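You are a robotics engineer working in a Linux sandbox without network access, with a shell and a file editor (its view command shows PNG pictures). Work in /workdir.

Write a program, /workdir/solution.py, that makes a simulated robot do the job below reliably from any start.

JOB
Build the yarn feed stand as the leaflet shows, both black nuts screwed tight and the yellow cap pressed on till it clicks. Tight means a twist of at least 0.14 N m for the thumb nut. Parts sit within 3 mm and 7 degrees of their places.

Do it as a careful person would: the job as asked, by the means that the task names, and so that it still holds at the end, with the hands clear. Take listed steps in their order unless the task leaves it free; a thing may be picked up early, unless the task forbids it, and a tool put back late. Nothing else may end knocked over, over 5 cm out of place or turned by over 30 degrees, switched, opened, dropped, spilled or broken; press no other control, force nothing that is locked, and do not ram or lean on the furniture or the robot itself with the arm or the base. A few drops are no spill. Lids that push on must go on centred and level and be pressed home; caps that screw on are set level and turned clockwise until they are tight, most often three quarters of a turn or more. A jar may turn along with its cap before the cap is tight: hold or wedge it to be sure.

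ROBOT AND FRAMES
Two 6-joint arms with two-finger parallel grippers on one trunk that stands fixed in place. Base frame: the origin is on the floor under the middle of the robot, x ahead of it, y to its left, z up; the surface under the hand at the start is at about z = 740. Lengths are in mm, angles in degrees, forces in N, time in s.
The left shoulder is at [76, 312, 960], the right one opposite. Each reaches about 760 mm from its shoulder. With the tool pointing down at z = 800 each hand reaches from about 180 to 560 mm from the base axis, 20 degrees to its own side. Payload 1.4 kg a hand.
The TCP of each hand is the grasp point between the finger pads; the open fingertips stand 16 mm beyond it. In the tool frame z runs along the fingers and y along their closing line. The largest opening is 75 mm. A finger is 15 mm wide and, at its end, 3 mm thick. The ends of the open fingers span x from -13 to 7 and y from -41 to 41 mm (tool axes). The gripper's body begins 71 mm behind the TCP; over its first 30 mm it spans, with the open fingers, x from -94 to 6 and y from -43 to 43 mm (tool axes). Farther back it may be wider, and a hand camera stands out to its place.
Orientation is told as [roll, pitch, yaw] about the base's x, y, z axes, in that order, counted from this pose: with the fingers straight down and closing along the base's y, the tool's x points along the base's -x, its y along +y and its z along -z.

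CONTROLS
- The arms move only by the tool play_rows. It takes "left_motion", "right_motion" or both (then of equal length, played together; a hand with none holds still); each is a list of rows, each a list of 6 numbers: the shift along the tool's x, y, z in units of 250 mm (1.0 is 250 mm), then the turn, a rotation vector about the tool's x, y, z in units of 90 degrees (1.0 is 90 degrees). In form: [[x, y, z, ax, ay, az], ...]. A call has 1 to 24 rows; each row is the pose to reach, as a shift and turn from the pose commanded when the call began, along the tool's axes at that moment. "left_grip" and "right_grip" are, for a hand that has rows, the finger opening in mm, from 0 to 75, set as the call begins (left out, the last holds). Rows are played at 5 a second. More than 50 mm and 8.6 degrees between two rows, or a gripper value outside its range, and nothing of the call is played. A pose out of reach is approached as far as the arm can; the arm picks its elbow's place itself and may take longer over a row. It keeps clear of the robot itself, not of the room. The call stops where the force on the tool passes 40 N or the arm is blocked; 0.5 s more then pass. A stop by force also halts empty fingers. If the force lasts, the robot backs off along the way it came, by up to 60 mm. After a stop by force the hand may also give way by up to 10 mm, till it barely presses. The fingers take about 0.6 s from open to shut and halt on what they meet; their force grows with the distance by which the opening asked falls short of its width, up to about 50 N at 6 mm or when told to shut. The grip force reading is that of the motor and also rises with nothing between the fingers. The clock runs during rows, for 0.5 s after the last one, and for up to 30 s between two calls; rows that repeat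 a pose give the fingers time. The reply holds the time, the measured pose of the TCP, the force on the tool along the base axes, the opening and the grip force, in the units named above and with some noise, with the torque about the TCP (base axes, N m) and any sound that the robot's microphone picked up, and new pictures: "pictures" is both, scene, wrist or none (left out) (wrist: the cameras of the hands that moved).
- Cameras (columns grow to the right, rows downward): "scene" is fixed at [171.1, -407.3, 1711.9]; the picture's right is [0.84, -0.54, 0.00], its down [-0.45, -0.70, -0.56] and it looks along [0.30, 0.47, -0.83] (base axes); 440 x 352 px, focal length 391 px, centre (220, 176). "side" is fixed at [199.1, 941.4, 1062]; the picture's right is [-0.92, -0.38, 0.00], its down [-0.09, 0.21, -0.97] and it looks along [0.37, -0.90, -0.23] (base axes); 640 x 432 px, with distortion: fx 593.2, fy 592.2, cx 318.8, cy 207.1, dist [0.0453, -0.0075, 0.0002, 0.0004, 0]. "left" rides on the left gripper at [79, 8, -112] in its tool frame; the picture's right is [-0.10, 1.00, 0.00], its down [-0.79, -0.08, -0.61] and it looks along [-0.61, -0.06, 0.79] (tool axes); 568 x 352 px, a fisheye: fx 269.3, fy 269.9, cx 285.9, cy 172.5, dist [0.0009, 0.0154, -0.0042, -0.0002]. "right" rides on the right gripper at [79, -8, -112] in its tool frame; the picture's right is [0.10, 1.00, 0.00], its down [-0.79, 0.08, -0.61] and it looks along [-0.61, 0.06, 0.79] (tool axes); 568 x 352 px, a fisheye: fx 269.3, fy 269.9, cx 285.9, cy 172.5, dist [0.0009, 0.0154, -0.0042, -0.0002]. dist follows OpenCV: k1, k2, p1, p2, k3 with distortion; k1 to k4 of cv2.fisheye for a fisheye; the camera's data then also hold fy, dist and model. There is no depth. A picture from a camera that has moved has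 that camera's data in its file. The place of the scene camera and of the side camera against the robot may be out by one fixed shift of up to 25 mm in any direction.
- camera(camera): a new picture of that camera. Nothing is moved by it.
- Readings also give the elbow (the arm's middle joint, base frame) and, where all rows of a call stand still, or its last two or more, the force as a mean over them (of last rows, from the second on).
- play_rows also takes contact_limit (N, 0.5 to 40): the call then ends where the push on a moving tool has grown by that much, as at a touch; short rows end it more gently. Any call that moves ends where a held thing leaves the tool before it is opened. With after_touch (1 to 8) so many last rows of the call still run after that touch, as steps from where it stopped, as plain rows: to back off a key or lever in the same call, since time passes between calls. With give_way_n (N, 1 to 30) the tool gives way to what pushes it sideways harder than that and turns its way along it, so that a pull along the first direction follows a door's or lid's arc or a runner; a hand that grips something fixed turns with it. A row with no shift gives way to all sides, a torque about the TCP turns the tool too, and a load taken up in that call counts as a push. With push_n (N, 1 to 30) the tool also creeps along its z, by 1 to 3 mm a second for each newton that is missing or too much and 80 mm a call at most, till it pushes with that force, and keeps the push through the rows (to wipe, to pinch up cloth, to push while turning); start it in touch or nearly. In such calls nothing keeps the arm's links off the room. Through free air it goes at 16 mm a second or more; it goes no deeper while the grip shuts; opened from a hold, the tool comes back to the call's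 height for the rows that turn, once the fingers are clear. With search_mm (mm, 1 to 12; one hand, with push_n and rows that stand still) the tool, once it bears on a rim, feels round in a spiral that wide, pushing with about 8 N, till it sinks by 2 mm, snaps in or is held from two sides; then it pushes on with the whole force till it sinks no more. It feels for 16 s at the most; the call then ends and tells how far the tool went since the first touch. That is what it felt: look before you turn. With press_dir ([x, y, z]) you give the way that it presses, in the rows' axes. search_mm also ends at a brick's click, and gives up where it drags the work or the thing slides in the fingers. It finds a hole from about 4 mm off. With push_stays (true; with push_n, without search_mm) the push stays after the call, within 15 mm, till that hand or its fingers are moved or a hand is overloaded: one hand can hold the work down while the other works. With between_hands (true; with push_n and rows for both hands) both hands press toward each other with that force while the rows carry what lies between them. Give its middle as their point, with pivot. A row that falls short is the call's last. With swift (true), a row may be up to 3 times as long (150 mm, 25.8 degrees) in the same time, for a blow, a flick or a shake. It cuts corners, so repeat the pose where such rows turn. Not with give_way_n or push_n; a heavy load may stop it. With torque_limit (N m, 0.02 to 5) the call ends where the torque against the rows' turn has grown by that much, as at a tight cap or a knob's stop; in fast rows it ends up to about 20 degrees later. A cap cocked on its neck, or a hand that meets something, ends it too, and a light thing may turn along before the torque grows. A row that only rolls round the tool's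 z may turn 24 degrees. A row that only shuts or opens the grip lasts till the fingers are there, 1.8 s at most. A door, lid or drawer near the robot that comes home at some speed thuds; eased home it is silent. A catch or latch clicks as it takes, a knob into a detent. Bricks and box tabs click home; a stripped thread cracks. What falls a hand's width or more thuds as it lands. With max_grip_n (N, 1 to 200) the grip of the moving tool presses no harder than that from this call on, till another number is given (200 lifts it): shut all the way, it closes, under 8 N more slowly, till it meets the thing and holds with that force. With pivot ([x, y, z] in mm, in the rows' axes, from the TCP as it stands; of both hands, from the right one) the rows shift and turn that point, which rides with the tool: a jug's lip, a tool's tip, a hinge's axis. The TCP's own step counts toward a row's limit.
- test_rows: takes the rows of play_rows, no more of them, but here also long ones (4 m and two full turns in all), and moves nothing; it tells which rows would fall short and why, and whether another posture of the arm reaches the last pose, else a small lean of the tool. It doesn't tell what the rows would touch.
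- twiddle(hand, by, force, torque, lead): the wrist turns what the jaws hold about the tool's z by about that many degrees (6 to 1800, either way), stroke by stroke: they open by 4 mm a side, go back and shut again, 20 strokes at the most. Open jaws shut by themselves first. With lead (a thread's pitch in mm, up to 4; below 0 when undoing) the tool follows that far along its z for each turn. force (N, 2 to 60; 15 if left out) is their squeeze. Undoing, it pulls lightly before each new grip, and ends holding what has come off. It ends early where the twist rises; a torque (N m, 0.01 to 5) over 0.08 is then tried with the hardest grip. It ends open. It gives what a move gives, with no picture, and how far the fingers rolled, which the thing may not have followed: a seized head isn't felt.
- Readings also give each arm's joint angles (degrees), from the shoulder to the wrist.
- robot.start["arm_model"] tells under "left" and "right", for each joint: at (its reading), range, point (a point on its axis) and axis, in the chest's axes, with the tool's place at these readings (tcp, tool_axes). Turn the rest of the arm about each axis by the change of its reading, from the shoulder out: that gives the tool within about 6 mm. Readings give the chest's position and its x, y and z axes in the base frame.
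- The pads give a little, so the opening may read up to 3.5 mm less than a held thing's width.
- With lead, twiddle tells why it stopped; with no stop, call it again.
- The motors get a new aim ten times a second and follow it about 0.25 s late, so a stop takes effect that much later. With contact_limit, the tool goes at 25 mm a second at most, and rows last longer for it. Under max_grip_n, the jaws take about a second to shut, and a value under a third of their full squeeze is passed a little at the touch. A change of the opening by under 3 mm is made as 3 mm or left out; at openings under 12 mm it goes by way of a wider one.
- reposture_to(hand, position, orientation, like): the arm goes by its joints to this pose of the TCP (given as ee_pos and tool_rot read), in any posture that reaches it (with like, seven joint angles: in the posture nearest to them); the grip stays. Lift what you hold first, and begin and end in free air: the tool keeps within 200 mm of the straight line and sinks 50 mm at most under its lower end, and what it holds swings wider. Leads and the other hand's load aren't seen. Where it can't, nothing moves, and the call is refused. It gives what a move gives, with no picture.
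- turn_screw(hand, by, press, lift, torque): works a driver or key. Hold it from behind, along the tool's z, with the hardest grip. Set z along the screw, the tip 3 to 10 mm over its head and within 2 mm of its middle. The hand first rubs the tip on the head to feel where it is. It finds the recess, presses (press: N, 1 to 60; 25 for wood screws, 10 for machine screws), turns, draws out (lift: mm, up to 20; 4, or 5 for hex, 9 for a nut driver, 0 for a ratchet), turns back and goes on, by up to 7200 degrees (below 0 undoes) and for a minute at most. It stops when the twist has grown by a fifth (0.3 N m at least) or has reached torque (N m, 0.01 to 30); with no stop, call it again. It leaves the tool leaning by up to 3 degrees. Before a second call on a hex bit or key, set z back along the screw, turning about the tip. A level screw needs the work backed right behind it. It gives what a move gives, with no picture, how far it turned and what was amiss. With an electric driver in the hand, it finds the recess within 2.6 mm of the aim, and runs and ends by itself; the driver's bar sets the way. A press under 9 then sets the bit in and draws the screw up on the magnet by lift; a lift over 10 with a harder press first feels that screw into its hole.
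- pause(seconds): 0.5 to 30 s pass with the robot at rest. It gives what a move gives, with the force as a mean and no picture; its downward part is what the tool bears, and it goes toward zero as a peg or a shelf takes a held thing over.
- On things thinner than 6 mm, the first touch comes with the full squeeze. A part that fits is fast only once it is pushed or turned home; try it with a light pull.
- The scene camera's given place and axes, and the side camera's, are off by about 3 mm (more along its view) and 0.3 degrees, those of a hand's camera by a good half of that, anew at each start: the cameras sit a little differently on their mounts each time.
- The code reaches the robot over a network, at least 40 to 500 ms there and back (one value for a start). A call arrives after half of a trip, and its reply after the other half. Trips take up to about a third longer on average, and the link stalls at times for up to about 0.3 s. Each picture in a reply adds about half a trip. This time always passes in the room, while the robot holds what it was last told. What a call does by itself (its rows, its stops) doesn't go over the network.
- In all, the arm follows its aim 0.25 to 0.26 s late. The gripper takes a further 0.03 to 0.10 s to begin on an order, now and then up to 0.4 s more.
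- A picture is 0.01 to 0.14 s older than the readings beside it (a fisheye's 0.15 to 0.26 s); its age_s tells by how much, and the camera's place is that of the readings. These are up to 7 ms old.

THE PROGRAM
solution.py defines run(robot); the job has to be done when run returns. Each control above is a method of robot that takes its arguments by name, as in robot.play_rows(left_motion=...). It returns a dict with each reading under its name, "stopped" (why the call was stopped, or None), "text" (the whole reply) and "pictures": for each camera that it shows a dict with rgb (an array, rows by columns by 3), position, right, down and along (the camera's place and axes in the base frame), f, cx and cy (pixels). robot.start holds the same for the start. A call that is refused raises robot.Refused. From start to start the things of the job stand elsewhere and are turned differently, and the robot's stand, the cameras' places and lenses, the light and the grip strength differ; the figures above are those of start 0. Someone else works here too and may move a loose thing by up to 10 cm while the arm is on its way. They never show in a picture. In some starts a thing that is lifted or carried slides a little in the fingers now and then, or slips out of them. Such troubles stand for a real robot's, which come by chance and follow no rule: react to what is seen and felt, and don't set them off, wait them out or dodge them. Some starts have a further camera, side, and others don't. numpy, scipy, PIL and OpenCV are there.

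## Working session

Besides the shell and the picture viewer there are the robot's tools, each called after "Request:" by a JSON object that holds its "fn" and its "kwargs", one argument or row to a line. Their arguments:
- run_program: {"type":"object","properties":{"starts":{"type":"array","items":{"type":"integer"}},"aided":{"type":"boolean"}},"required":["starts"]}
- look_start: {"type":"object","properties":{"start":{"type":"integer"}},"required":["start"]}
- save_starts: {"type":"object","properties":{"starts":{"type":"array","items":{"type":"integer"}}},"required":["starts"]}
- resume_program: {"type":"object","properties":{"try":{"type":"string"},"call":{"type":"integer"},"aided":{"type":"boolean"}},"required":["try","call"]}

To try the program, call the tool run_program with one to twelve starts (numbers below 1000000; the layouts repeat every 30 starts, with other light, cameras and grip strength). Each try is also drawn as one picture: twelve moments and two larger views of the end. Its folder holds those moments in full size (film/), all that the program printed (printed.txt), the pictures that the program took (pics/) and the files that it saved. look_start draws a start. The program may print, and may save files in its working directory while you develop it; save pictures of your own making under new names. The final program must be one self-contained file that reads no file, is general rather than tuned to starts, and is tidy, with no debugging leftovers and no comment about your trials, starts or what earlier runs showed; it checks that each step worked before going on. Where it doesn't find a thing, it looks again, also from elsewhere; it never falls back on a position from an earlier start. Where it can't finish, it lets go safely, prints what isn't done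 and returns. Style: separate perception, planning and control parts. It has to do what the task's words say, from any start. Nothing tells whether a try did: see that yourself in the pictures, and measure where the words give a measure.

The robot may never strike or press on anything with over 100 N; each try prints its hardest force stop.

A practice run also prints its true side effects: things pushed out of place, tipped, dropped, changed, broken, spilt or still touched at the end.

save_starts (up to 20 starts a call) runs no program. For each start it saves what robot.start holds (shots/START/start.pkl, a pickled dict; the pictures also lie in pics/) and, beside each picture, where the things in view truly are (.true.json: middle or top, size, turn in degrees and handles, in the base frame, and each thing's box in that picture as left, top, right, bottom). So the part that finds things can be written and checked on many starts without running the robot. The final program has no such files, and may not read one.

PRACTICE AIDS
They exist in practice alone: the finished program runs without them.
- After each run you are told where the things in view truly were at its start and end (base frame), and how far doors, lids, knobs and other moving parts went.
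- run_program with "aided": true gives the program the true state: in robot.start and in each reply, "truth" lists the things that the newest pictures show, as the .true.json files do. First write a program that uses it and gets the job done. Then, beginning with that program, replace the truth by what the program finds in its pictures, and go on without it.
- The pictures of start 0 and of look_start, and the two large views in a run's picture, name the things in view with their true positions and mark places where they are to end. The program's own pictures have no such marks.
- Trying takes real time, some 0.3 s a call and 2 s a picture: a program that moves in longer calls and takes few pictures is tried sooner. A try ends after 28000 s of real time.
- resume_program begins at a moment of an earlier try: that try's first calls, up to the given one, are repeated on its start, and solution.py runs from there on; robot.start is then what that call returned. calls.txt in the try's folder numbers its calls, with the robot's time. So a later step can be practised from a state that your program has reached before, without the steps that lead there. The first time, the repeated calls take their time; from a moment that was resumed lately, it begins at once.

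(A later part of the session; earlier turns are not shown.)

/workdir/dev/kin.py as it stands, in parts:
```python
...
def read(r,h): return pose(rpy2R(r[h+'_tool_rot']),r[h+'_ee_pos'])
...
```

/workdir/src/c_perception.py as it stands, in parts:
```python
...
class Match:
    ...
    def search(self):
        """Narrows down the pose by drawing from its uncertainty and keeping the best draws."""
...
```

View /workdir/runs/036_start1044/film.png

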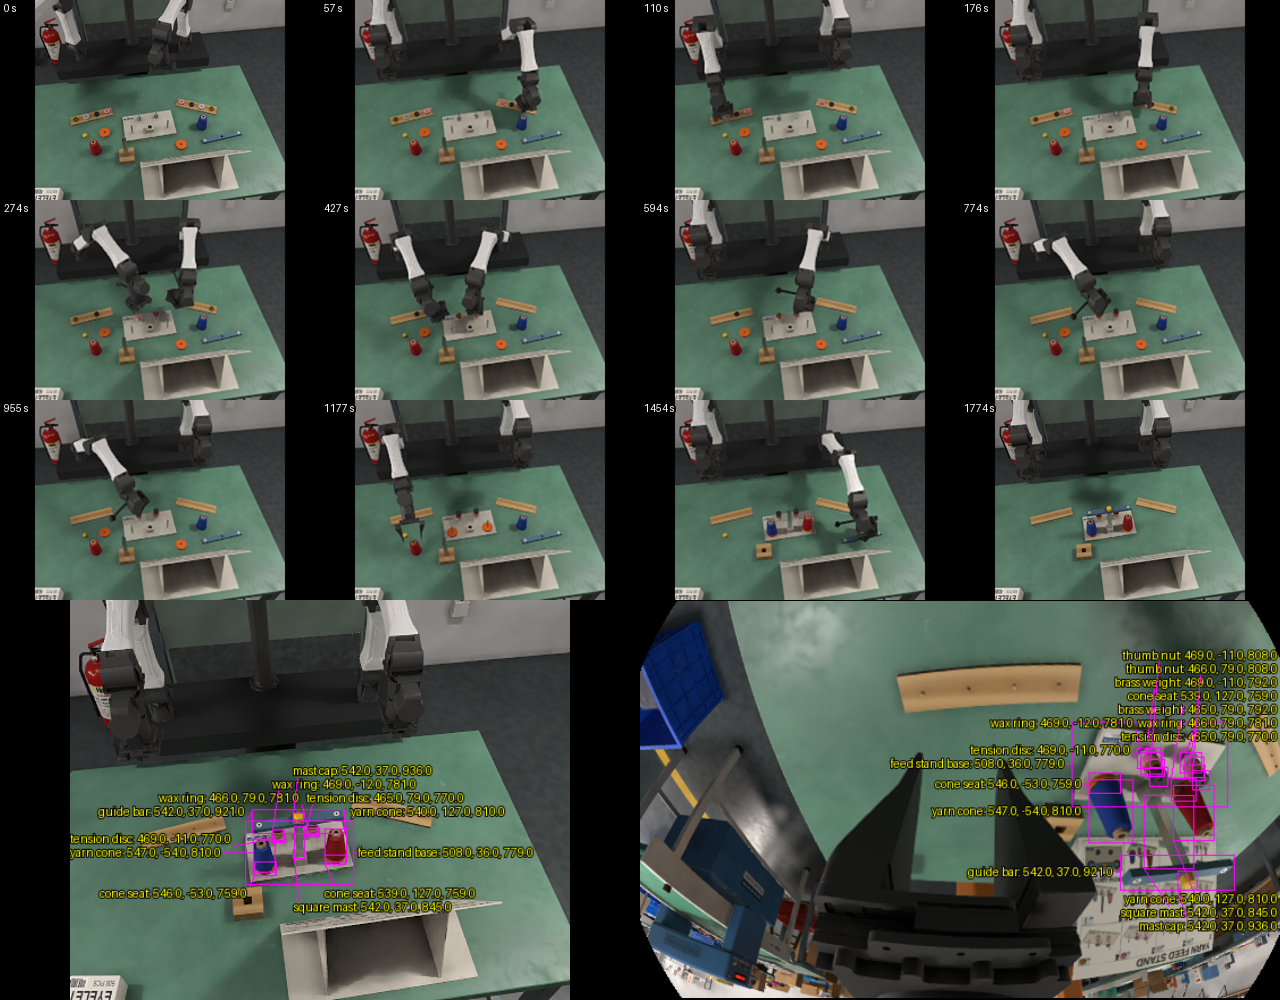

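```bash
cd /workdir; cat src/d_planning.py
```

```text
# ======================================================================================
# Planning
# ======================================================================================

class Trouble(Exception):
    """A step has not gone as planned."""


class BadGrip(Trouble):
    """A part has to be put down and taken anew."""


def tilted(tilt):
    """The tool's turn with its fingers pointing down and, by the tilt, outward along x."""
    return rotation(np.multiply.outer(tilt, [0, -1, 0])) @ TOOL_DOWN


def pad_grip(tilt, height, pad=(1, 0, 9)):
    """The tool's pose in a thing's frame with the given point of the pads on its axis at that height."""
    return pose(tilted(tilt), height * UP - tilted(tilt) @ pad)


def low_grip(tilt, lift=0.0):
    """The tool's pose in a flat thing's frame with the fingertips level with its underside."""
    grip = pad_grip(tilt, 0)
    return shift(z=lift - apply(grip, FINGERTIP)[2]) @ grip


def flat_grip(along, heading, upper):
    """The tool's pose in the bar's frame, lying level with one finger over the bar and one under it."""
    turn = rotation(heading * UP) @ rotation([upper * np.pi / 2, 0, 0]) @ tilted(np.pi / 2)
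    return pose(turn, [along, 0, SHAPES["guide bar"].height / 2] - turn @ [-1, 0, 4])


class Handling:
    """How a kind of part is held: its grips, its width, the squeeze, and whether the tips go down to the ground."""

    def __init__(self, grips, width, squeeze, grounded=False, opening=None):
        self.grips, self.width, self.squeeze, self.grounded = np.array(grips), width, squeeze, grounded
        self.opening = opening or min(75.0, width + (16 if width < 36 else 30))


def handling_of(thing):
    if thing.kind == "mast":
        return Handling([pad_grip(tilt * DEG, 128, (-6, 0, -4)) for tilt in range(30, 91, 5)], 18, 60, opening=60)
    if thing.kind.endswith("cone"):
        return Handling([pad_grip(tilt * DEG, 66, (-3, 0, 0)) for tilt in range(20, 81, 5)], 42, 22)
    if thing.kind == "guide bar":
        grips = [upright([along, 0, 0], askew * DEG) @ low_grip(tilt * DEG) for along, askew, tilt
                 in product((-40, -18, 18, 40), (0, -12, 12, -24, 24, -36, 36), range(-20, 46, 8))]
        return Handling(grips, 23.8, 60, True, 54)
    lift = 3.0 if thing.kind == "cap" else 0.0
    return Handling([low_grip(tilt * DEG, lift) for tilt in range(0, 51, 5)], 2 * thing.shape.radius, 25, not lift)


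def toppled_handling(thing):
    """Grips across the axis of a thing that lies on its side."""
    usual, lying = handling_of(thing), thing.shape.postures[1]
    x, _, height = apply(lying, (60 if thing.kind.endswith("cone") else thing.shape.height / 2) * UP)
    lift = max(0.0, height - 12)
    grips = [invert(lying) @ upright([x, 0, 0], (heading + askew) * DEG) @ low_grip(tilt * DEG, lift)
             for heading, askew, tilt in product((0, 180), (0, -18, 18, -36, 36), range(-40, 71, 10))]
    return Handling(grips, usual.width, usual.squeeze, not lift, min(75, usual.width + 36))


def handlings_of(thing):
    """The usual way to hold a thing, and then those for when it is hard to get at."""
    if toppled(thing.pose):
        return [toppled_handling(thing)]
    return [handling_of(thing)] + ([CONE_BY_CORE] if thing.kind.endswith("cone") else [])


CONE_BY_CORE = Handling([low_grip(tilt * DEG, 82.5) for tilt in range(30, 81, 2)], 22, 30, opening=44)
BAR_BY_SIDES = Handling([upright([along, 0, 0], heading * DEG) @ low_grip(tilt * DEG) for along, heading, tilt
                         in product((-40, -24, 24, 40), (0, 180), range(-20, 46, 8))], 23.8, 60, opening=44)
BAR_BY_FACES = Handling([flat_grip(along, side * (90 + heading) * DEG, upper) for along, side, heading, upper
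                         in product((-58, -36, 36, 58), (-1, 1), range(-40, 41, 20), (-1, 1))], 12.9, 60, opening=40)


def by_faces(thing):
    """Whether the thing is the bar, held with one finger over it and one under it."""
    return thing.kind == "guide bar" and thing.held_by().opening < BAR_BY_FACES.width + 5


def askew(thing, tool):
    """By how much the fingers turn a thing with straight sides as they shut on it."""
    frame = thing.pose
    period = np.pi if toppled(frame) else thing.shape.period
    angle = np.arctan2(tool[..., 1, 1], tool[..., 0, 1]) - np.arctan2(frame[1, 1], frame[0, 1])
    return wrap(angle, period) if period else 0.0


def turned(shape, frame):
    """The frame at each yaw at which the shape looks the same."""
    return frame @ upright([0, 0, 0], np.arange(0, 0.1 if toppled(frame) else 359 * DEG, shape.period or 10 * DEG))


def gripper(tool, opening):
    """Centres and radii of the balls that fill a gripper at this pose."""
    return apply(tool, GRIPPER_BALLS[:, :3] + np.outer(GRIPPER_BALLS[:, 4], [0, opening / 2, 0])), GRIPPER_BALLS[:, 3]


def gap(balls, others):
    """The gap between each of some sets of balls and one other set."""
    (centres, radii), (theirs, their_radii) = balls, others
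    return ((cdist(centres.reshape(-1, 3), theirs) - their_radii).min(1).reshape(centres.shape[:-1]) - radii).min(-1)


class Place:
    """Where a part goes: on an upright axis of its carrier, entering at one height and resting at another."""

    def __init__(self, name, side, carrier, at, mouth, rest, tip=None):
        self.name, self.side, self.carrier, self.at = name, side, carrier, at
        self.mouth, self.rest, self.tip = mouth, rest, tip or mouth

    def frame(self, height):
        return self.carrier.pose @ shift(*self.at, height)

    def offset(self, thing):
        """The thing's foot, seen from where it is to rest."""
        return (invert(self.frame(self.rest)) @ thing.pose)[:3, 3]

    def height(self, thing):
        return self.rest + self.offset(thing)[2]


class Spot(Place):
    """A bare place on the table, given by the pose in which a thing can rest there."""

    def __init__(self, resting):
        super().__init__("table", None, None, None, 0.0, 0.0)
        self.resting = resting

    def frame(self, height):
        return shift(z=height) @ self.resting


def bare_spots(world, thing):
    """Spots for a thing on the part of the table that the job takes up; roomy and near ones come first."""
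    posture = thing.shape.postures[-1 if toppled(thing.pose) else 0]
    yaws = np.arange(0, thing.shape.yaw_period(posture) or 0.1, 30 * DEG)
    frames = np.array([upright([x, y, TABLE_Z], yaw) @ posture
                       for x, y, yaw in product(range(350, 651, 50), range(-400, 401, 50), yaws)])
    room, way = world.room_round(thing, frames), np.linalg.norm((frames - thing.pose)[:, :2, 3], axis=1)
    return [Spot(frames[i]) for i in np.argsort(way / 5 - np.minimum(room, 110)) if room[i] > 35]


class Planner:
    """Finds joint angles and routes for one arm."""

    EASY = np.radians([[-80, -20, 35, -78, 20, -100], [80, 90, 150, 78, 160, 100]])  # joint ranges for detours

    def __init__(self, world, side):
        self.world, self.hand, self.chain = world, world.hands[side], world.hands[side].chain
        self.other = next(hand for hand in world.hands.values() if hand is not self.hand)
        self.outward = 1 if side == "left" else -1

    def bearing(self, place):
        """The direction from the arm's foot to a place."""
        offset = np.asarray(place)[..., :2] - self.chain.points[0, :2]
        return np.arctan2(offset[..., 1], offset[..., 0])

    def solve(self, tools, near=None, slack=0.0, reserve=1.0):
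        """Joint readings at which the tool truly is at these poses, and which of them are well in reach."""
        if near is None:
            near = np.zeros(tools.shape[:-2] + (6,)) + np.radians([0, 50, 65, 35, 90, 0])
            near[..., 0] = self.bearing(tools[..., :3, 3]) * self.chain.axes[0, 2]
        joints, miss = self.chain.solve(tools, near, lambda q: self.hand.tool_at(q, slack))
        room = np.minimum(joints - self.chain.limits[0], self.chain.limits[1] - joints).min(-1)
        return joints, (miss < 0.5) & (room > reserve * 6 * DEG) & (joints[..., 2] > reserve * 22 * DEG)

    def balls(self, hand, joints, opening):
        """Centres and radii of the balls that fill an arm and what it holds."""
        local, radii = gripper(np.eye(4), opening)
        if thing := self.world.held(hand):
            corners = np.vstack([thing.shape.corners, thing.shape.inside[:40]])
            local = np.vstack([local, apply(invert(hand.pose) @ thing.pose, corners)])
            radii = np.pad(radii, (0, len(corners)))
        points = hand.chain.skeleton(hand.links(joints, 0.0))[0]
        forearm = points[..., 2:3, :] + np.linspace(0, 1, 6)[:, None] * (points[..., 3:4, :] - points[..., 2:3, :])
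        return np.concatenate([apply(hand.tool_at(joints), local), forearm], -2), np.r_[radii, [42] * 6]

    def clearance(self, joints, opening=None, working=False):
        """For each posture, the gap to the nearest thing, the table and (less a margin) the other arm.

        At work the other arm will make way, and the fingertips and the held thing may touch what they work on.
        A stretched arm follows its aim badly, so its gripper's body keeps farther from loose things.
        """
        centres, radii = self.balls(self.hand, joints, self.hand.opening if opening is None else opening)
        tips, load = working & (radii < 3.6), working & (radii == 0)
        berth = (radii > 15) * np.interp(joints[:, 2:3], [35 * DEG, 55 * DEG], [22, 0])
        gaps = np.minimum(centres[..., 2] - TABLE_Z + 100 * tips, TRUNK.distance(centres))
        for thing in self.world.standing():
            frame, ground = thing.pose, thing.kind in FIXTURES or (bool(thing.place) and thing.shape.height < 20)
            near = np.linalg.norm(centres - apply(frame, thing.shape.centre), axis=-1) < thing.shape.size + radii + 60
            near &= ~(tips if ground else load)
            if near.any():
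                points = apply(invert(frame), centres[near])
                distances = np.min([solid.distance(points) for solid in thing.shape.solids], axis=0)
                gaps[near] = np.minimum(gaps[near], distances - thing.loose() * berth[near])
        gaps = (gaps - radii).min(-1)
        if not working:
            theirs, their_radii = self.balls(self.other, self.other.joints, self.other.opening)
            gaps = np.minimum(gaps, gap((centres, 1.5 * radii), (theirs, 1.5 * their_radii)) - 8)
        return gaps

    def in_fingers_way(self, opening):
        """Whether the empty fingers, where they are now, could meet something on their way to this opening."""
        gaps = [self.clearance(self.hand.joints[None], width) for width in np.linspace(self.hand.opening, opening, 9)]
        return np.min(gaps) < 8 and not self.world.held(self.hand)

    def cost(self, tools, opening):
        """For each tool pose a cost that is low where the arm has room and is at ease.

        A grip never comes out quite as planned, so more is kept in reserve before it is made than after.
        """
        joints, reached = self.solve(tools, reserve=0.5 if self.world.held(self.hand) else 1.0)
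        cost = np.full(reached.shape, np.inf)
        if reached.any():
            q = joints[reached]
            gaps = self.clearance(q, opening, working=True)
            tips = apply(tools[reached], FINGERTIP + np.outer([-1, 1], [0, opening / 2 + 3, 0])).reshape(-1, 3)
            stubs = (tips[:, 2] < self.world.support(tips) - 3).reshape(-1, 2).any(1)
            cost[reached] = (np.where(gaps < 0.5, np.inf, 3 * np.maximum(0, 1 - gaps / 10) ** 2) + 3 * stubs
                             + (q[:, 5] / (80 * DEG)) ** 2 + ((q[:, 4] - 90 * DEG) / (40 * DEG)) ** 2
                             + np.maximum(0, (55 * DEG - q[:, 2]) / (20 * DEG)) ** 2
                             + np.maximum(0, (40 * DEG - q[:, 2]) / (4 * DEG)) ** 2
                             + np.maximum(0, (np.abs(q[:, 3]) - 72 * DEG) / (8 * DEG)) ** 2)
        return cost

    def holding_cost(self, frames, grips, rise, opening):
        """For each grip and frame, the cost of holding a thing there and so much higher."""
        tools = np.array([[shift(z=height) @ frames @ grip for height in (0, rise)] for grip in grips])
        return self.cost(tools, opening).max(1)

    def placing_cost(self, frames, grips, place, opening):
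        return self.holding_cost(frames, grips, place.tip - place.rest + 5, opening)

    def grasp(self, thing, handling, place=None):
        """The best grip for taking the thing and for putting it in its place, and that grip's cost."""
        here, grips = turned(thing.shape, thing.pose), handling.grips
        tools = here @ grips[:, None]
        tilts, slants = np.arccos(-tools[..., 2, 2].clip(-1, 1)), tools[..., 2, 1]
        taking = (self.holding_cost(here, grips, 30, handling.opening) + (tilts / (70 * DEG)) ** 2
                  + (slants / (5 * DEG)) ** 2 + (askew(thing, tools) / (20 * DEG)) ** 2)
        cost = taking.min(1) + (apply(grips, FINGERTIP)[:, 0] / 70) ** 2
        if place:
            there = turned(thing.shape, place.frame(place.rest))
            cost += self.placing_cost(there, grips, place, handling.opening).min(1)
        best = cost.argmin()
        return invert(thing.pose) @ here[taking[best].argmin()] @ grips[best], cost[best]

    def facing(self, thing, handling, place):
        """The held thing's best yaw at its place, as a turn from the carrier's axes."""
        grip, rest = invert(thing.pose) @ self.hand.pose, place.frame(place.rest)
        there = turned(thing.shape, rest)
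        costs = self.placing_cost(there, [grip], place, handling.opening)[0]
        if not np.isfinite(costs.min()):
            raise BadGrip(f"the {thing.kind} cannot be brought to its place with this grip")
        return invert(rest) @ there[costs.argmin()]

    def stroke(self, axis, grips, opening):
        """The grip that can turn a thing farthest about the z of a frame, and the yaws at the stroke's ends."""
        strokes = []
        for grip in grips:
            middle = self.bearing(axis[:3, 3]) - yaw_of(axis) + np.pi / 2 - np.arctan2(grip[1, 1], grip[0, 1])
            yaws = middle + np.arange(-100, 101, 10) * DEG
            frames = axis @ upright([0, 0, 0], yaws)
            clear = self.holding_cost(frames, [grip], 8, opening)[0] < 3.0
            for reserve, worth in ((2.0, 1.0), (1.0, 0.3)):
                easy = clear & self.solve(frames @ grip, reserve=reserve)[1]
                strokes += [(worth * (after - first), grip, yaws[after - 1], yaws[first])
                            for first, after in np.flatnonzero(np.diff(np.r_[False, easy, False])).reshape(-1, 2)
                            if after - first > 3]
        if not strokes:
            raise BadGrip("there is no room to turn the nut")
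        return max(strokes, key=lambda stroke: stroke[0])[1:]

    def meeting(self, giver, thing, handling, place):
        """Where the other arm should hold the thing for this one to take it over, and this one's grip."""
        held, grips = invert(thing.pose) @ giver.hand.pose, handling.grips
        there = turned(thing.shape, place.frame(place.rest))
        room = np.array([gap(gripper(grip, 64), gripper(held, 44)) for grip in grips])
        placing = (self.placing_cost(there, grips, place, handling.opening).min(1) + (grips[:, 0, 3] / 70) ** 2
                   + np.where(room < 12, np.inf, np.maximum(0, 1 - room / 25)))
        spots = product((300, 360, 420), giver.outward * np.array([-60, 20, 100, 180]),
                        TABLE_Z + np.array([110, 160, 210]), range(0, 360, 20))
        frames = np.array([upright(spot[:3], spot[3] * DEG) for spot in spots])
        giving = giver.cost(frames @ held, giver.hand.opening)
        reached = np.isfinite(giving)
        giving[reached] += 5 * np.maximum(0, 1 - self.world.room_round(thing, frames[reached]) / 60)
        frames, giving = frames[giving < 5], giving[giving < 5]
        grips, placing = grips[np.argsort(placing)[:12]], np.sort(placing)[:12]
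        tools = np.array([[frames @ grip @ shift(z=-back) for back in (0, 55)] for grip in grips])
        cost = self.cost(tools, 75).max(1) + giving + 2 * placing[:, None]
        for i, k in zip(*np.unravel_index(np.argsort(cost, axis=None)[:300], cost.shape)):
            if np.isfinite(cost[i, k]):
                mine = self.balls(self.hand, self.solve(tools[i, :, k])[0], 64)
                centres, radii = self.balls(giver.hand, giver.solve(frames[k] @ held)[0], 44)
                if gap(mine, (centres[radii > 0], radii[radii > 0])).min() > 12:
                    return frames[k], grips[i]
        raise BadGrip(f"the hands cannot pass on the {thing.kind} with this grip")

    def detour(self, ends):
        """Random corners: backing off from the start, swinging round, and coming forward to the goal."""
        rises, backs = (np.outer(RANDOM.uniform(0, 120, 2), UP) for _ in range(2))
        clear, reached = self.solve(upright(rises) @ self.hand.tool_at(ends) @ upright(-backs), ends, reserve=0.4)
        first, last = np.where(reached[:, None], clear, ends)
        between = RANDOM.dirichlet([2, 2, 1]) @ [first, last, self.home()] + RANDOM.normal(0, 10 * DEG, 6)
        return np.array([first, np.clip(between, *self.EASY), last])

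    def spare_room(self, corners):
        """By how much a path has more room than it needs; it needs less where its ends are near things."""
        path = np.vstack([corners[0], self.steps(corners, 12, 4 * DEG)])
        gaps = self.clearance(path)
        way = np.r_[0, np.linalg.norm(np.diff(self.chain.forward(path)[:, :3, 3], axis=0), axis=1)].cumsum()
        return (gaps - np.minimum(28, np.minimum(gaps[0] + 0.2 * way, gaps[-1] + 0.2 * (way[-1] - way)) - 1)).min()

    def route(self, goal):
        """Corners of a clear path through joint space: straight, or lifted, or else found by trial."""
        ends = np.array([self.hand.joints, goal])
        lifts = np.radians(np.outer([0, 4, 8, 13, 20, 28], [0, -1, 0, 0, 0, 0]))
        plain = [ends + lift for lift in lifts] + [np.insert(ends + lift, 1, self.home(), 0) for lift in lifts[1:]]
        most, best = -np.inf, None
        for attempt in range(300):
            if attempt < len(plain):
                corners = plain[attempt]
            elif attempt < 40 or attempt % 2:
                corners = self.detour(ends)
            else:
                corners, k = best.copy(), RANDOM.integers(len(best))
                corners[k] = np.clip(corners[k] + RANDOM.normal(0, 5 * DEG, 6), *self.EASY)
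            spare = self.spare_room([ends[0], *corners, goal])
            if spare > most:
                most, best = spare, corners
            if most >= -max(0, attempt - 10) / 15:
                return [*best, goal]
        raise Trouble(f"there is no clear route for the {self.hand.side} arm")

    def steps(self, corners, length, angle, least=0):
        """Joint angles along the corners, so dense that the tool moves and turns no more than given."""
        corners = np.array(corners)
        tools = self.chain.forward(np.linspace(corners[:-1], corners[1:], 7))
        moves = untwist(invert(tools[:-1]) @ tools[1:])
        counts = 6 * np.maximum(np.linalg.norm(moves[..., :3], axis=-1) / length,
                                np.linalg.norm(moves[..., 3:], axis=-1) / angle).max(0)
        path = [np.linspace(start, end, max(least, int(np.ceil(count))) + 1)[1:]
                for (start, end), count in zip(pairwise(corners), counts)]
        return np.vstack(path) if sum(map(len, path)) else corners[-1:]

    def home(self):
        """A folded posture, high and to the arm's own side."""
        return np.radians([0, 5, 100, 70, 90, 0])

    def viewpoint(self, target, across=None, distance=200.0, height=50.0):
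        """A posture whose camera has a free, near view of the target, if asked across another line of sight."""
        joints = np.radians(RANDOM.uniform([-35, -5, 40, -30, 55, -35], [35, 75, 135, 80, 125, 35], (12000, 6)))
        joints[:, 0] += self.bearing(target) * self.chain.axes[0, 2]
        tools = self.hand.tool_at(joints)
        cameras = tools @ self.hand.mounting
        sight, local = target - cameras[:, :3, 3], apply(invert(cameras), target)
        length = np.linalg.norm(sight, axis=1)
        sideways, downward = np.arctan2(local[:, 0], local[:, 2]), np.arctan2(local[:, 1], local[:, 2])
        dip = np.arcsin(-sight[:, 2] / length)
        cost = np.abs(length - distance) / 100 + ((dip - (30 if across is not None else 50) * DEG) / (20 * DEG)) ** 2
        if across is not None:
            headings = sight[:, :2] / np.linalg.norm(sight[:, :2], axis=1, keepdims=True)
            cost += 2 * (headings @ across[:2] / np.linalg.norm(across[:2])) ** 2
        clear = (np.abs(sideways) < 40 * DEG) & (downward > -26 * DEG) & (downward < np.abs(sideways) * 0.7 - 17 * DEG)
        clear &= (tools[:, 2, 3] > TABLE_Z + height) & (tools[:, 0, 3] < LEAFLET_X)
        joints, eyes, cost = joints[clear], cameras[clear, :3, 3], cost[clear]
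        screens = self.world.solids([thing for thing in self.world.things if thing.held_by()]) + self.other.solids()
        for point in (target, target - 20 * UP):
            rays = (eyes - point) / np.linalg.norm(eyes - point, axis=1, keepdims=True)
            depths = np.array([solid.hit(apply(invert(frame), point), rays @ frame[:3, :3])
                               for frame, solid in screens])
            cost += 1.5 * (np.abs(depths - 130) < 105).any(0)
        best = np.argsort(cost)[:250]
        return joints[best[np.argmin(cost[best] + 5 * np.maximum(0, 1 - self.clearance(joints[best]) / 45))]]
```

```bash
cd /workdir; cat > tmp/mastst.py <<'E'
import glob,re,sys
rows=[]
for f in sorted(glob.glob('runs/0*/notes.txt')):
    if int(f[5:8])<int(sys.argv[1]): continue
    L=open(f,errors='ignore').read().split('\n')
    s=int(re.search(r'start(\d+)',f).group(1))
    for i,l in enumerate(L):
        if re.search(r'plan \w+ '+sys.argv[2],l):
            costs=re.findall(r'\(([\d.inf]+)\)',L[i-1]) if 'taker' in L[i-1] else []
            takes=[]
            for m in L[i+1:i+12]:
                if 'plan ' in m or 'held' in m: break
                t=re.search(r'take .*?\[(.*)\]',m[8:])
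                if t: takes.append(round(sum(float(x)**2 for x in t.group(1).split())**.5,1))
                if 'TROUBLE' in m: takes.append('T')
            rows.append((s%30,f[5:-10],l.split('] ')[1][5:],costs,takes))
for r in sorted(rows): print(*r)
E
python3 tmp/mastst.py 29 mast
```

```text
Traceback (most recent call last):
  File "/workdir/tmp/mastst.py", line 17, in <module>
    for r in sorted(rows): print(*r)
             ~~~~~~^^^^^^
TypeError: '<' not supported between instances of 'float' and 'str'
```

```bash
cd /workdir; cat dev/harness.py; cat dev/mock.py; cat tmp/q.py
```

```text
import pickle,time,os,traceback,io,zlib,base64
np.set_printoptions(precision=2,suppress=True,linewidth=200)
CUR=[None]; RIG=[None]; TRACE={}; _NF=[]
def note(*w):
    if not _NF: _NF.append(open('notes.txt','w'))
    print('[%d %.0f]'%(CUR[0].n,CUR[0].t),*w,file=_NF[0],flush=True)
class Logged:
    def __init__(s,robot): s.r=robot; s.start=robot.start; s.log=[]; s.Refused=robot.Refused; s.n=0; s.t=0; s.first=0
    def __getattr__(s,name):
        if name.startswith('__') or name=='r': raise AttributeError(name)
        def f(**k):
            r=getattr(s.r,name)(**k); s.n=getattr(s.r,'at',None) if REPLAY else s.n+1; s.log.append((name,k,r)); s.t=r.get('time_s',s.t)
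            RANDOM.bit_generator.state=np.random.default_rng(s.n).bit_generator.state
            if r.get('stopped'): note('STOPPED',r['stopped'][:70])
            if r.get('heard'): note('HEARD',r['heard'])
            for l in r['text'].split('\n'):
                if 'out of reach' in l: note('SHORT',l)
            return r
        return f
    def save(s): pickle.dump((s.start,s.log),open('log.pkl','wb')); open('first.txt','w').write(str(s.first))
REPLAY=False
def run(robot):
    robot=Logged(robot); CUR[0]=robot
    try: experiment(robot)
    except Exception: print(traceback.format_exc()[-600:]); note('CRASH',traceback.format_exc())
    if not REPLAY: robot.save()
_read=Rig.read
def _rd(self,reply): _read(self,reply); RIG[0]=self
Rig.read=_rd
_lose=Thing.lose
def _ls(self): note('LOST',self.kind,self.pose[:3,3].round()); _lose(self)
Thing.lose=_ls
_disc=World.discover
def _dc(self,thing,view,*a,**k):
    r=_disc(self,thing,view,*a,**k)
    if r and CUR[0].n>12: note('FOUND',thing.kind,thing.pose[:3,3].round())
    return r
World.discover=_dc
_rem=World.rematch
def _rm(self,thing,match):
    b=thing.pose; r=_rem(self,thing,match)
    if r: note('shifted',match.view.hand.side,thing.kind,(untwist(invert(b)@thing.pose)*[1,1,1,57,57,57]).round(1),'%.2f %.0f'%(match.edge_share,match.surprise))
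    return r
World.rematch=_rm
class _Pk(pickle.Pickler):
    def persistent_id(s,o):
        if isinstance(o,type) and globals().get(o.__name__) is o: return ('c',o.__name__)
        if isinstance(o,Logged): return ('r',0)
        if isinstance(o,Shape): return ('s',[k for k,v in SHAPES.items() if v is o][0])
class _Un(pickle.Unpickler):
    def persistent_load(s,p): return globals()[p[1]] if p[0]=='c' else CUR[0] if p[0]=='r' else SHAPES[p[1]]
def checkpoint(job,name=''):
    if not REPLAY: _Pk(open('ck_%d.pkl'%CUR[0].n,'wb')).dump((CUR[0].n,job,RANDOM.bit_generator.state))
    note('checkpoint',name)
CKPT=None
def restore():
    n,job,RANDOM.bit_generator.state=_Un(io.BytesIO(zlib.decompress(base64.b64decode(CKPT)))).load(); CUR[0].n=CUR[0].first=n; return job
if 'Job' in globals():
    _eng=Job.engage
    def _en(self,arm,thing,*a,**k):
        if thing.kind in('guide bar','cap'): checkpoint(self,thing.kind+' held')
        return _eng(self,arm,thing,*a,**k)
    Job.engage=_en
_sl=Thing.slide
def _slide(self,way): note('SLID',self.kind,way,'held' if self.held_by() else 'loose'); _sl(self,way)
Thing.slide=_slide
"""kinematic dry run of the whole job from the truths: mock.py [-m SEED] [-s steps] layouts"""
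import os,sys
os.environ['OMP_NUM_THREADS']=os.environ['OPENBLAS_NUM_THREADS']='1'
sys.path.insert(0,'/workdir/dev'); sys.path.insert(0,'/workdir/tmp')
import lib,time,traceback
from lib import *
from t2 import setup
lib.checkpoint=lambda *a:None
V='-v' in sys.argv
def note(*w):
    if V: print(*w)
lib.note=note
JOB=[None]; STAT={}
def play(self,aims,opening=None,**k):
    q=self.hand.joints
    for a in aims: q=np.clip(q,a-self.lag(q),a+self.lag(q))
    STAT['t']+=len(aims)*.2+.8
    self.aim=np.array(aims[-1]); w=self.hand.opening
    if opening is not None:
        w=opening; tip=apply(self.hand.pose,(0,0,6))
        if opening==0:
            for t in JOB[0].world.things:
                if t.known and t.kind not in FIXTURES and t.shape.solids[0].distance(apply(invert(t.pose),tip))<(8 if t.kind in('cap','thumb nut','cone seat') or toppled(t.pose) else 2):
                    w=12.9 if t.kind=='guide bar' and abs(self.hand.pose[2,1])>.7 else handling_of(t).width
                if t.known and t.kind.endswith('cone') and t.shape.solids[1].distance(apply(invert(t.pose),apply(self.hand.pose,(5,0,11))))<0: w=22
        if k.get('max_grip_n')==200: JOB[0].rig.clicks+=0
    self.hand.joints,self.hand.opening=q,w; self.hand.slack=np.clip(q-self.aim,-.45*DEG,.45*DEG)
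    JOB[0].rig.clicks+=1
    return None
Arm.play=play
Arm.read=lambda s,r:s.__dict__.update(force=np.zeros(3),torque=np.zeros(3))
Rig.look=lambda self,*a,**k:{t:True for t in self.world.things if t.known}
Thing.doubt=lambda s,o:0.
Thing.centred_in=lambda s,h:None
Hand.touches=lambda *a:None
Job.tighten=lambda *a:True
_turn=getattr(Job,"turn",None)
Job.turn=lambda self,*a:(_turn(self,*a),a[1][2,3]<TABLE_Z+61.2)[1]
_route=Planner.route
def route(self,goal,*a,**k):
    start=self.hand.joints
    try: c=_route(self,goal,*a,**k)
    except Trouble:
        if V: print('start',start/DEG,'goal',goal/DEG,self.clearance(np.array([start,goal])))
        STAT['fail']=(self,goal); raise
    g=self.clearance(self.steps([start,*c],12,4*DEG)); ends=self.clearance(np.array([start,goal]))
    if g.min()<min(ends.min(),12)-3: STAT['tight'].append('%s %.0f(%.0f,%.0f)'%(sys._getframe(2).f_code.co_name,g.min(),*ends))
    return c
Planner.route=route
def dry(i,steps=None,seed=None):
    j=JOB[0]=setup(i); out=[]; t0=time.time(); STAT.update(t=0,tight=[])
    for a in j.arms.values(): a.hand.joints=a.aim=a.plan.home()
    rng=np.random.default_rng(seed)
    for n,(kind,side,place,fit) in enumerate(j.steps):
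        c=[t for t in j.world.all(kind) if t.loose()]
        if not c: out.append('no '+kind); continue
        th=max(c,key=lambda t:t.pose[1,3]*j.arms[side].plan.outward)
        if steps and n not in steps: j.lodge(th,place,place.rest); continue
        if seed is not None and kind!='mast':
            for _ in range(200):
                a=rng.uniform(0,7); f=shift(*(rng.uniform(40,100)*np.array([np.cos(a),np.sin(a)])))@th.pose@upright([0,0,0],rng.uniform(-.5,.5))
                f[2,3]=j.world.support(f[None,:3,3])[0]
                if j.world.room_round(th,f[None]@shift(z=2.1))[0]>(12 if f[2,3]==TABLE_Z else 2.5) and f[0,3]<760: th.local=f; break
        at=th.pose[:3,3].round()
        try: fit(th,place)
        except Trouble as e:
            out.append('%d %s: %s [%s]'%(n,at[:2],e,'>'.join(f.name for f in traceback.extract_tb(e.__traceback__)[2:-1])))
            if V: raise
            j.lodge(th,place,place.rest)
            for a in j.arms.values(): a.hand.joints=a.aim=a.plan.home()
    if out or STAT['tight'] or V: print(i,'sim %.0f cpu %.0f'%(STAT['t'],time.time()-t0),out,STAT['tight'],flush=True)
if __name__=='__main__':
    a=[x for x in sys.argv[1:] if x!='-v']; seed=steps=None
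    while a and a[0][0]=='-':
        if a[0]=='-m': seed=int(a[1])
        else: steps=list(map(int,a[1].split(',')))
        a=a[2:]
    for i in map(int,a) if a else range(30): dry(i,steps,None if seed is None else seed+i)
import pickle,sys,glob,numpy as np
np.set_printoptions(precision=1,suppress=True,linewidth=200)
d=sorted(glob.glob('/workdir/runs/'+sys.argv[1]+'*'))[-1]
S,L=pickle.load(open(d+'/log.pkl','rb'))
side=sys.argv[4] if len(sys.argv)>4 else 'right'
for n in range(int(sys.argv[2]),int(sys.argv[3])+1):
    name,k,r=L[n-1]
    m=k.get(side+'_motion')
    print(n,name,len(m) if m else None,(np.array(m[-1])*[250,250,250,90,90,90]) if m else '', 'pos',r[side+'_ee_pos'],'rot',r[side+'_tool_rot'],'q',np.array(r[side+'_joint angles'])[[0,1,3,4,5,6]],'F',r[side+'_ft_force'],(r['stopped'] or '')[:50])
```

```bash
cd /workdir; sed -i 's/sorted(rows)/sorted(rows,key=lambda r:r[:2])/' tmp/mastst.py; python3 tmp/mastst.py 24 mast; ls -la runs/*/log.pkl | tail -30 | awk '{print $5,$9}'; ls shots | wc -l; ls dev tmp | head -100 | tr '\n' ' '
```

```text
0 025_start180 right mast 75 ['3.4', 'inf'] [1.3]
0 031_start1020 right mast 75 ['3.4', 'inf'] [5.2, 3.1, 4.9, 3.0]
0 032_start330 right mast 75 ['3.3', 'inf'] [3.7, 4.4, 1.9]
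0 036_start1050 right mast 75 ['3.4', 'inf'] [6.0, 2.8, 1.5]
1 026_start211 right mast 70 ['4.1', 'inf'] ['T']
1 026_start211 right mast 70 ['3.8', 'inf'] [2.9, 2.6, 1.6, 'T']
1 033_start331 right mast 75 ['4.1', 'inf'] [4.9, 6.3, 6.2, 2.0]
1 036_start1051 right mast 70 ['4.1', 'inf'] [2.0, 3.9, 3.3, 4.6]
2 024_start122 right mast 45 ['1.3'] [0.5]
2 024_start152 right mast 45 ['1.3'] [2.3, 0.3]
2 025_start182 right mast 45 ['1.3'] [3.5, 2.1, 4.4, 1.4]
2 026_start212 right mast 45 ['1.3'] [1.8, 'T']
2 036_start1052 right mast 45 ['1.3'] [1.4]
3 026_start213 right mast 55 ['2.0'] [2.8, 2.9, 2.5, 0.8, 'T']
3 029_start273 right mast 55 ['2.0'] [3.3, 3.4, 3.4, 1.8]
3 032_start333 right mast 50 ['1.8'] [6.7, 3.7, 1.7]
3 033_start333 right mast 50 ['1.7'] [7.0, 4.5, 2.3, 3.4]
3 036_start1053 right mast 55 ['1.9'] [4.2, 4.2, 4.9, 3.4]
4 025_start184 right mast 50 ['1.4'] [1.9]
4 026_start214 right mast 50 ['1.4'] [4.0, 2.6, 2.4, 2.4, 'T']
4 033_start334 right mast 50 ['1.4'] [3.4, 4.4, 2.3, 3.0]
4 036_start1054 right mast 50 ['1.4'] [3.4, 2.6, 3.5, 1.5]
5 026_start215 right mast 45 ['1.3'] [3.8, 3.1, 1.4, 'T']
5 032_start335 right mast 45 ['1.3'] [4.7, 4.4, 0.9]
5 036_start1055 right mast 45 ['1.2'] [1.2]
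6 024_start126 right mast 65 ['2.7'] [1.4]
6 025_start186 right mast 70 ['2.3', 'inf'] [3.1, 4.5, 2.7, 3.0]
6 031_start1026 right mast 70 ['2.2', 'inf'] [2.0, 4.0, 3.9, 2.7]
7 029_start277 right mast 45 ['1.3'] [3.6, 2.5, 1.7]
7 035_start367 right mast 45 ['1.3'] [2.3, 4.9, 3.4, 1.9]
8 026_start218 right mast 80 ['4.3', 'inf'] [2.0, 'T']
8 031_start1028 right mast 80 ['4.3', 'inf'] [4.5, 5.4, 2.0, 2.8]
8 035_start368 right mast 90 ['6.3', 'inf'] [4.8, 4.9, 2.8, 2.1]
9 024_start129 right mast 60 ['2.0'] [2.2, 3.0, 3.1, 4.3, 'T', 'T']
9 025_start189 right mast 60 ['2.0'] [4.6, 3.5, 3.5, 2.9]
9 029_start279 right mast 60 ['2.0'] [4.0, 1.6]
9 031_start1029 right mast 60 ['2.0'] [4.9, 4.0, 2.8, 2.3]
9 035_start369 left mast 50 ['1.3'] ['T']
9 035_start369 right mast 60 ['2.0'] ['T']
9 035_start369 right mast 65 ['3.1', '3.4'] ['T']
9 035_start369 right mast 60 ['2.0'] [9.6, 2.0, 5.6, 4.4]
10 024_start130 right mast 80 ['3.1'] [2.7, 2.8, 2.8, 3.4]
10 029_start280 right mast 80 ['3.1', 'inf'] [3.5, 3.4, 4.1, 2.0]
11 025_start191 right mast 75 ['3.5', '3.8'] [4.2, 3.1, 3.0, 1.7]
11 026_start221 right mast 75 ['3.5', '3.9'] [3.6, 2.5, 2.9, 3.7, 'T']
11 035_start371 right mast 75 ['3.5', '3.9'] [4.9, 2.6, 5.0, 3.4]
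12 026_start222 right mast 70 ['3.7', 'inf'] [3.3, 7.4, 'T']
12 026_start222 right mast 80 ['4.2', 'inf'] [3.3, 3.0, 4.2, 1.4, 'T']
12 029_start252 right mast 70 ['3.7', 'inf'] [2.8, 1.7]
12 032_start342 right mast 70 ['3.7', 'inf'] [3.2, 7.2, 4.4, 1.7]
12 034_start1032 right mast 70 ['3.7', 'inf'] [1.5]
13 025_start193 right mast 45 ['1.1'] [3.2, 1.5]
13 027_start223 right mast 45 ['1.1'] [6.8, 2.9, 4.1, 3.0]
13 031_start313 right mast 45 ['1.1'] [1.3]
13 033_start343 right mast 50 ['1.1'] [7.1, 3.8, 1.5]
13 034_start1033 right mast 45 ['1.1'] [2.5, 1.7]
14 027_start224 right mast 50 ['1.5'] [4.2, 4.1, 1.8]
14 031_start314 right mast 50 ['1.5'] [2.9, 0.9]
14 032_start344 right mast 50 ['1.5'] [4.4, 3.8, 3.0, 0.6]
14 034_start1034 right mast 50 ['1.5'] [5.1, 2.6, 3.5, 5.1]
14 035_start374 right mast 50 ['1.5'] [4.1, 4.0, 0.4]
15 027_start225 right mast 55 ['1.7'] [4.8, 2.2, 3.0, 2.3]
15 031_start315 right mast 55 ['1.8'] [1.0]
15 034_start1035 right mast 55 ['1.8'] [4.7, 3.0, 2.7, 2.0]
16 027_start226 right mast 55 ['2.8', 'inf'] [3.2, 5.0, 1.8]
16 031_start316 right mast 65 ['4.3', 'inf'] [5.8, 2.8, 2.4, 2.5]
16 032_start346 right mast 55 ['2.7', 'inf'] [2.7, 3.7, 5.0, 4.8]
16 033_start346 right mast 55 ['2.7', 'inf'] [1.6]
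16 034_start1036 right mast 65 ['4.2', 'inf'] [2.7, 3.8, 3.5, 2.2]
17 024_start137 right mast 50 ['2.0'] [2.6, 2.6, 1.5]
17 024_start137 right mast 40 ['1.6'] [2.7, 1.9]
17 024_start167 right mast 45 ['2.0'] [1.2]
17 024_start167 right mast 40 ['1.5'] [1.4]
17 025_start197 right mast 45 ['1.8'] [5.4, 1.0]
17 025_start197 right mast 40 ['1.4'] [2.9, 1.8]
17 027_start227 right mast 45 ['2.2', '4.0'] [2.8, 0.7]
17 031_start317 right mast 45 ['2.0'] [2.1, 2.0, 2.7, 3.8]
17 031_start317 right mast 40 ['1.5'] [1.2]
17 034_start1037 right mast 45 ['2.0'] [2.9, 2.5, 2.0, 2.4]
17 034_start1037 right mast 40 ['1.6'] [0.8]
17 035_start377 right mast 45 ['2.2', '4.1'] [4.2, 1.5]
18 027_start228 right mast 65 ['2.8', '3.3'] [7.4, 5.3, 4.5, 2.8]
18 031_start318 right mast 65 ['2.8', '4.3'] [5.6, 2.4, 3.6, 3.0]
18 034_start1038 right mast 65 ['2.9', '4.6'] [5.7, 3.5, 2.1, 4.0]
18 035_start378 right mast 65 ['2.8', '3.3'] [7.1, 4.4, 1.6]
19 027_start229 right mast 70 ['3.7', 'inf'] [4.1, 3.4, 3.3, 3.1]
19 031_start319 right mast 70 ['3.6', '22.0'] [3.6, 1.9]
19 034_start1039 right mast 65 ['3.6', '24.7'] [2.7, 1.4]
20 024_start140 right mast 80 ['3.8'] [2.2, 2.7, 2.7, 2.0]
20 024_start170 right mast 80 ['3.9'] [1.8]
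20 031_start320 right mast 80 ['3.9', 'inf'] [5.3, 1.0]
20 032_start350 right mast 80 ['3.8', 'inf'] [8.8, 1.8]
20 034_start1040 right mast 80 ['3.9', 'inf'] [2.7, 1.5]
20 035_start380 right mast 80 ['3.8', 'inf'] [5.8, 8.1, 3.6, 1.0]
21 024_start141 right mast 80 ['4.5'] ['T']
21 024_start141 right mast 75 ['4.2'] [8.2, 6.2, 0.7]
21 024_start171 right mast 80 ['4.4'] [0.8]
21 025_start201 right mast 80 ['4.4', 'inf'] [2.9, 3.4, 2.0]
21 029_start261 right mast 80 ['4.4', 'inf'] [3.1, 1.7]
21 034_start1041 right mast 80 ['4.4', 'inf'] [3.8, 2.9, 2.6, 3.6]
22 034_start1042 right mast 55 ['1.7'] [2.8, 3.1, 2.5, 2.4]
22 035_start382 right mast 55 ['1.7'] [7.0, 5.1, 4.1, 3.4]
23 024_start143 right mast 70 ['2.1'] [4.4, 2.9, 2.6, 2.2]
23 025_start203 right mast 70 ['2.1', 'inf'] [3.6, 1.1]
23 032_start353 right mast 70 ['2.1', 'inf'] [9.2, 5.6, 3.0, 4.2]
23 033_start353 right mast 70 ['2.1', 'inf'] [9.0, 3.0, 4.8, 4.4]
23 034_start1043 right mast 70 ['2.1', 'inf'] [3.6, 3.5, 3.2, 2.8]
24 027_start234 right mast 55 ['1.8'] [4.4, 7.2, 3.8, 2.1]
24 029_start264 right mast 50 ['22.8', 'inf'] [11.4, 5.8, 3.7, 9.0, 'T']
24 035_start384 right mast 55 ['1.8'] [4.4, 5.7, 1.9]
24 036_start1044 right mast 50 ['22.3', 'inf'] [5.6, 5.3, 'T', 'T', 'T']
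24 036_start1044 right mast 50 ['8.7', 'inf'] [7.1, 7.2, 9.2, 7.4]
25 025_start205 right mast 75 ['2.3', 'inf'] [6.9, 3.5, 5.9, 1.5]
25 029_start265 right mast 75 ['2.4', 'inf'] [4.0, 4.2, 3.0, 1.0]
25 036_start1045 right mast 75 ['2.3', 'inf'] [7.1, 4.2, 2.5, 4.9]
26 029_start266 right mast 55 ['1.7'] [2.8, 2.8, 2.9, 1.7]
26 035_start386 right mast 55 ['1.8'] [7.2, 4.3, 4.3, 2.0]
26 036_start1046 right mast 55 ['1.8'] [3.4, 4.0, 2.1, 2.1]
27 029_start267 right mast 50 ['2.4', '7.0'] [8.9, 5.2, 2.4, 2.4]
27 033_start357 right mast 55 ['2.2', '9.5'] [6.6, 4.3, 1.7]
27 036_start1047 right mast 50 ['2.4', '7.5'] [1.4]
28 025_start208 right mast 60 ['1.7'] [5.2, 1.1]
28 029_start268 right mast 60 ['1.7'] [5.3, 3.1, 3.7, 2.1]
28 035_start388 right mast 60 ['1.7'] [5.1, 5.2, 3.0, 5.5]
28 036_start1048 right mast 60 ['1.7'] [1.9]
29 029_start269 right mast 50 ['1.4'] [2.3, 2.0]
29 036_start1049 right mast 50 ['1.4'] [2.6, 2.1, 2.6, 4.7]
18688757 runs/003_start0/log.pkl
2775355 runs/004_start0/log.pkl
2805703 runs/005_start0/log.pkl
29005013 runs/006_start11/log.pkl
29005124 runs/006_start20/log.pkl
7302394 runs/007_start1/log.pkl
7302391 runs/007_start10/log.pkl
7302395 runs/007_start2/log.pkl
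7302396 runs/007_start3/log.pkl
7302391 runs/007_start4/log.pkl
7302389 runs/007_start8/log.pkl
8680085 runs/008_start1/log.pkl
4929760 runs/010_start1/log.pkl
6050225 runs/013_start1/log.pkl
21778350 runs/014_start1/log.pkl
3803284 runs/015_start1/log.pkl
10041621 runs/016_start1/log.pkl
38599740 runs/018_start39/log.pkl
33699994 runs/018_start40/log.pkl
2521285 runs/019_start0/log.pkl
2601121 runs/020_start0/log.pkl
24009267 runs/032_start346/log.pkl
24006906 runs/033_start343/log.pkl
30
dev: bb.py build.py crop.py devtools.py ed.py exp1.py exp10.py exp11.py exp12.py exp13.py exp14.py exp2.py exp3.py exp4.py exp5.py exp6.py exp7.py exp8.py exp9.py far.py harness.py jl.py kin.py knock.py lagdata.py lib.py mock.py mont.py ov.py pv.py refind.py rel.py replay.py st.py sv.py svim.py tr.py vis0.py  tmp: a.txt a1.py a2.py a3.py a4.py a5.py a6.py ab.py aud.py aud.sh aud2.py aud_025_start180.pkl aud_025_start182.pkl aud_025_start191.pkl aud_025_start197.pkl aud_025_start203.pkl aud_025_start205.pkl b.txt b2.py ba.py ba0.pkl ba1.pkl ba2.py ba3.py ba4.py band.py bb11.pkl bb20.pkl bc11.pkl bc20.pkl blk.py blk.txt blk2.py c.png capst.py col.py col2.py coll.sh cone_021_start44.pkl cone_022_start56.pkl cone_022_start58.pkl cone_023_start67.pkl cone_023_start75.pkl cone_023_start93.pkl dbg.py dbgf.py dbgm.py dbgr.py dbgs.py e1.py e10.py e2.py e3.py e4.py e5.py e6.py e7.py e8.py e9.py 
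```

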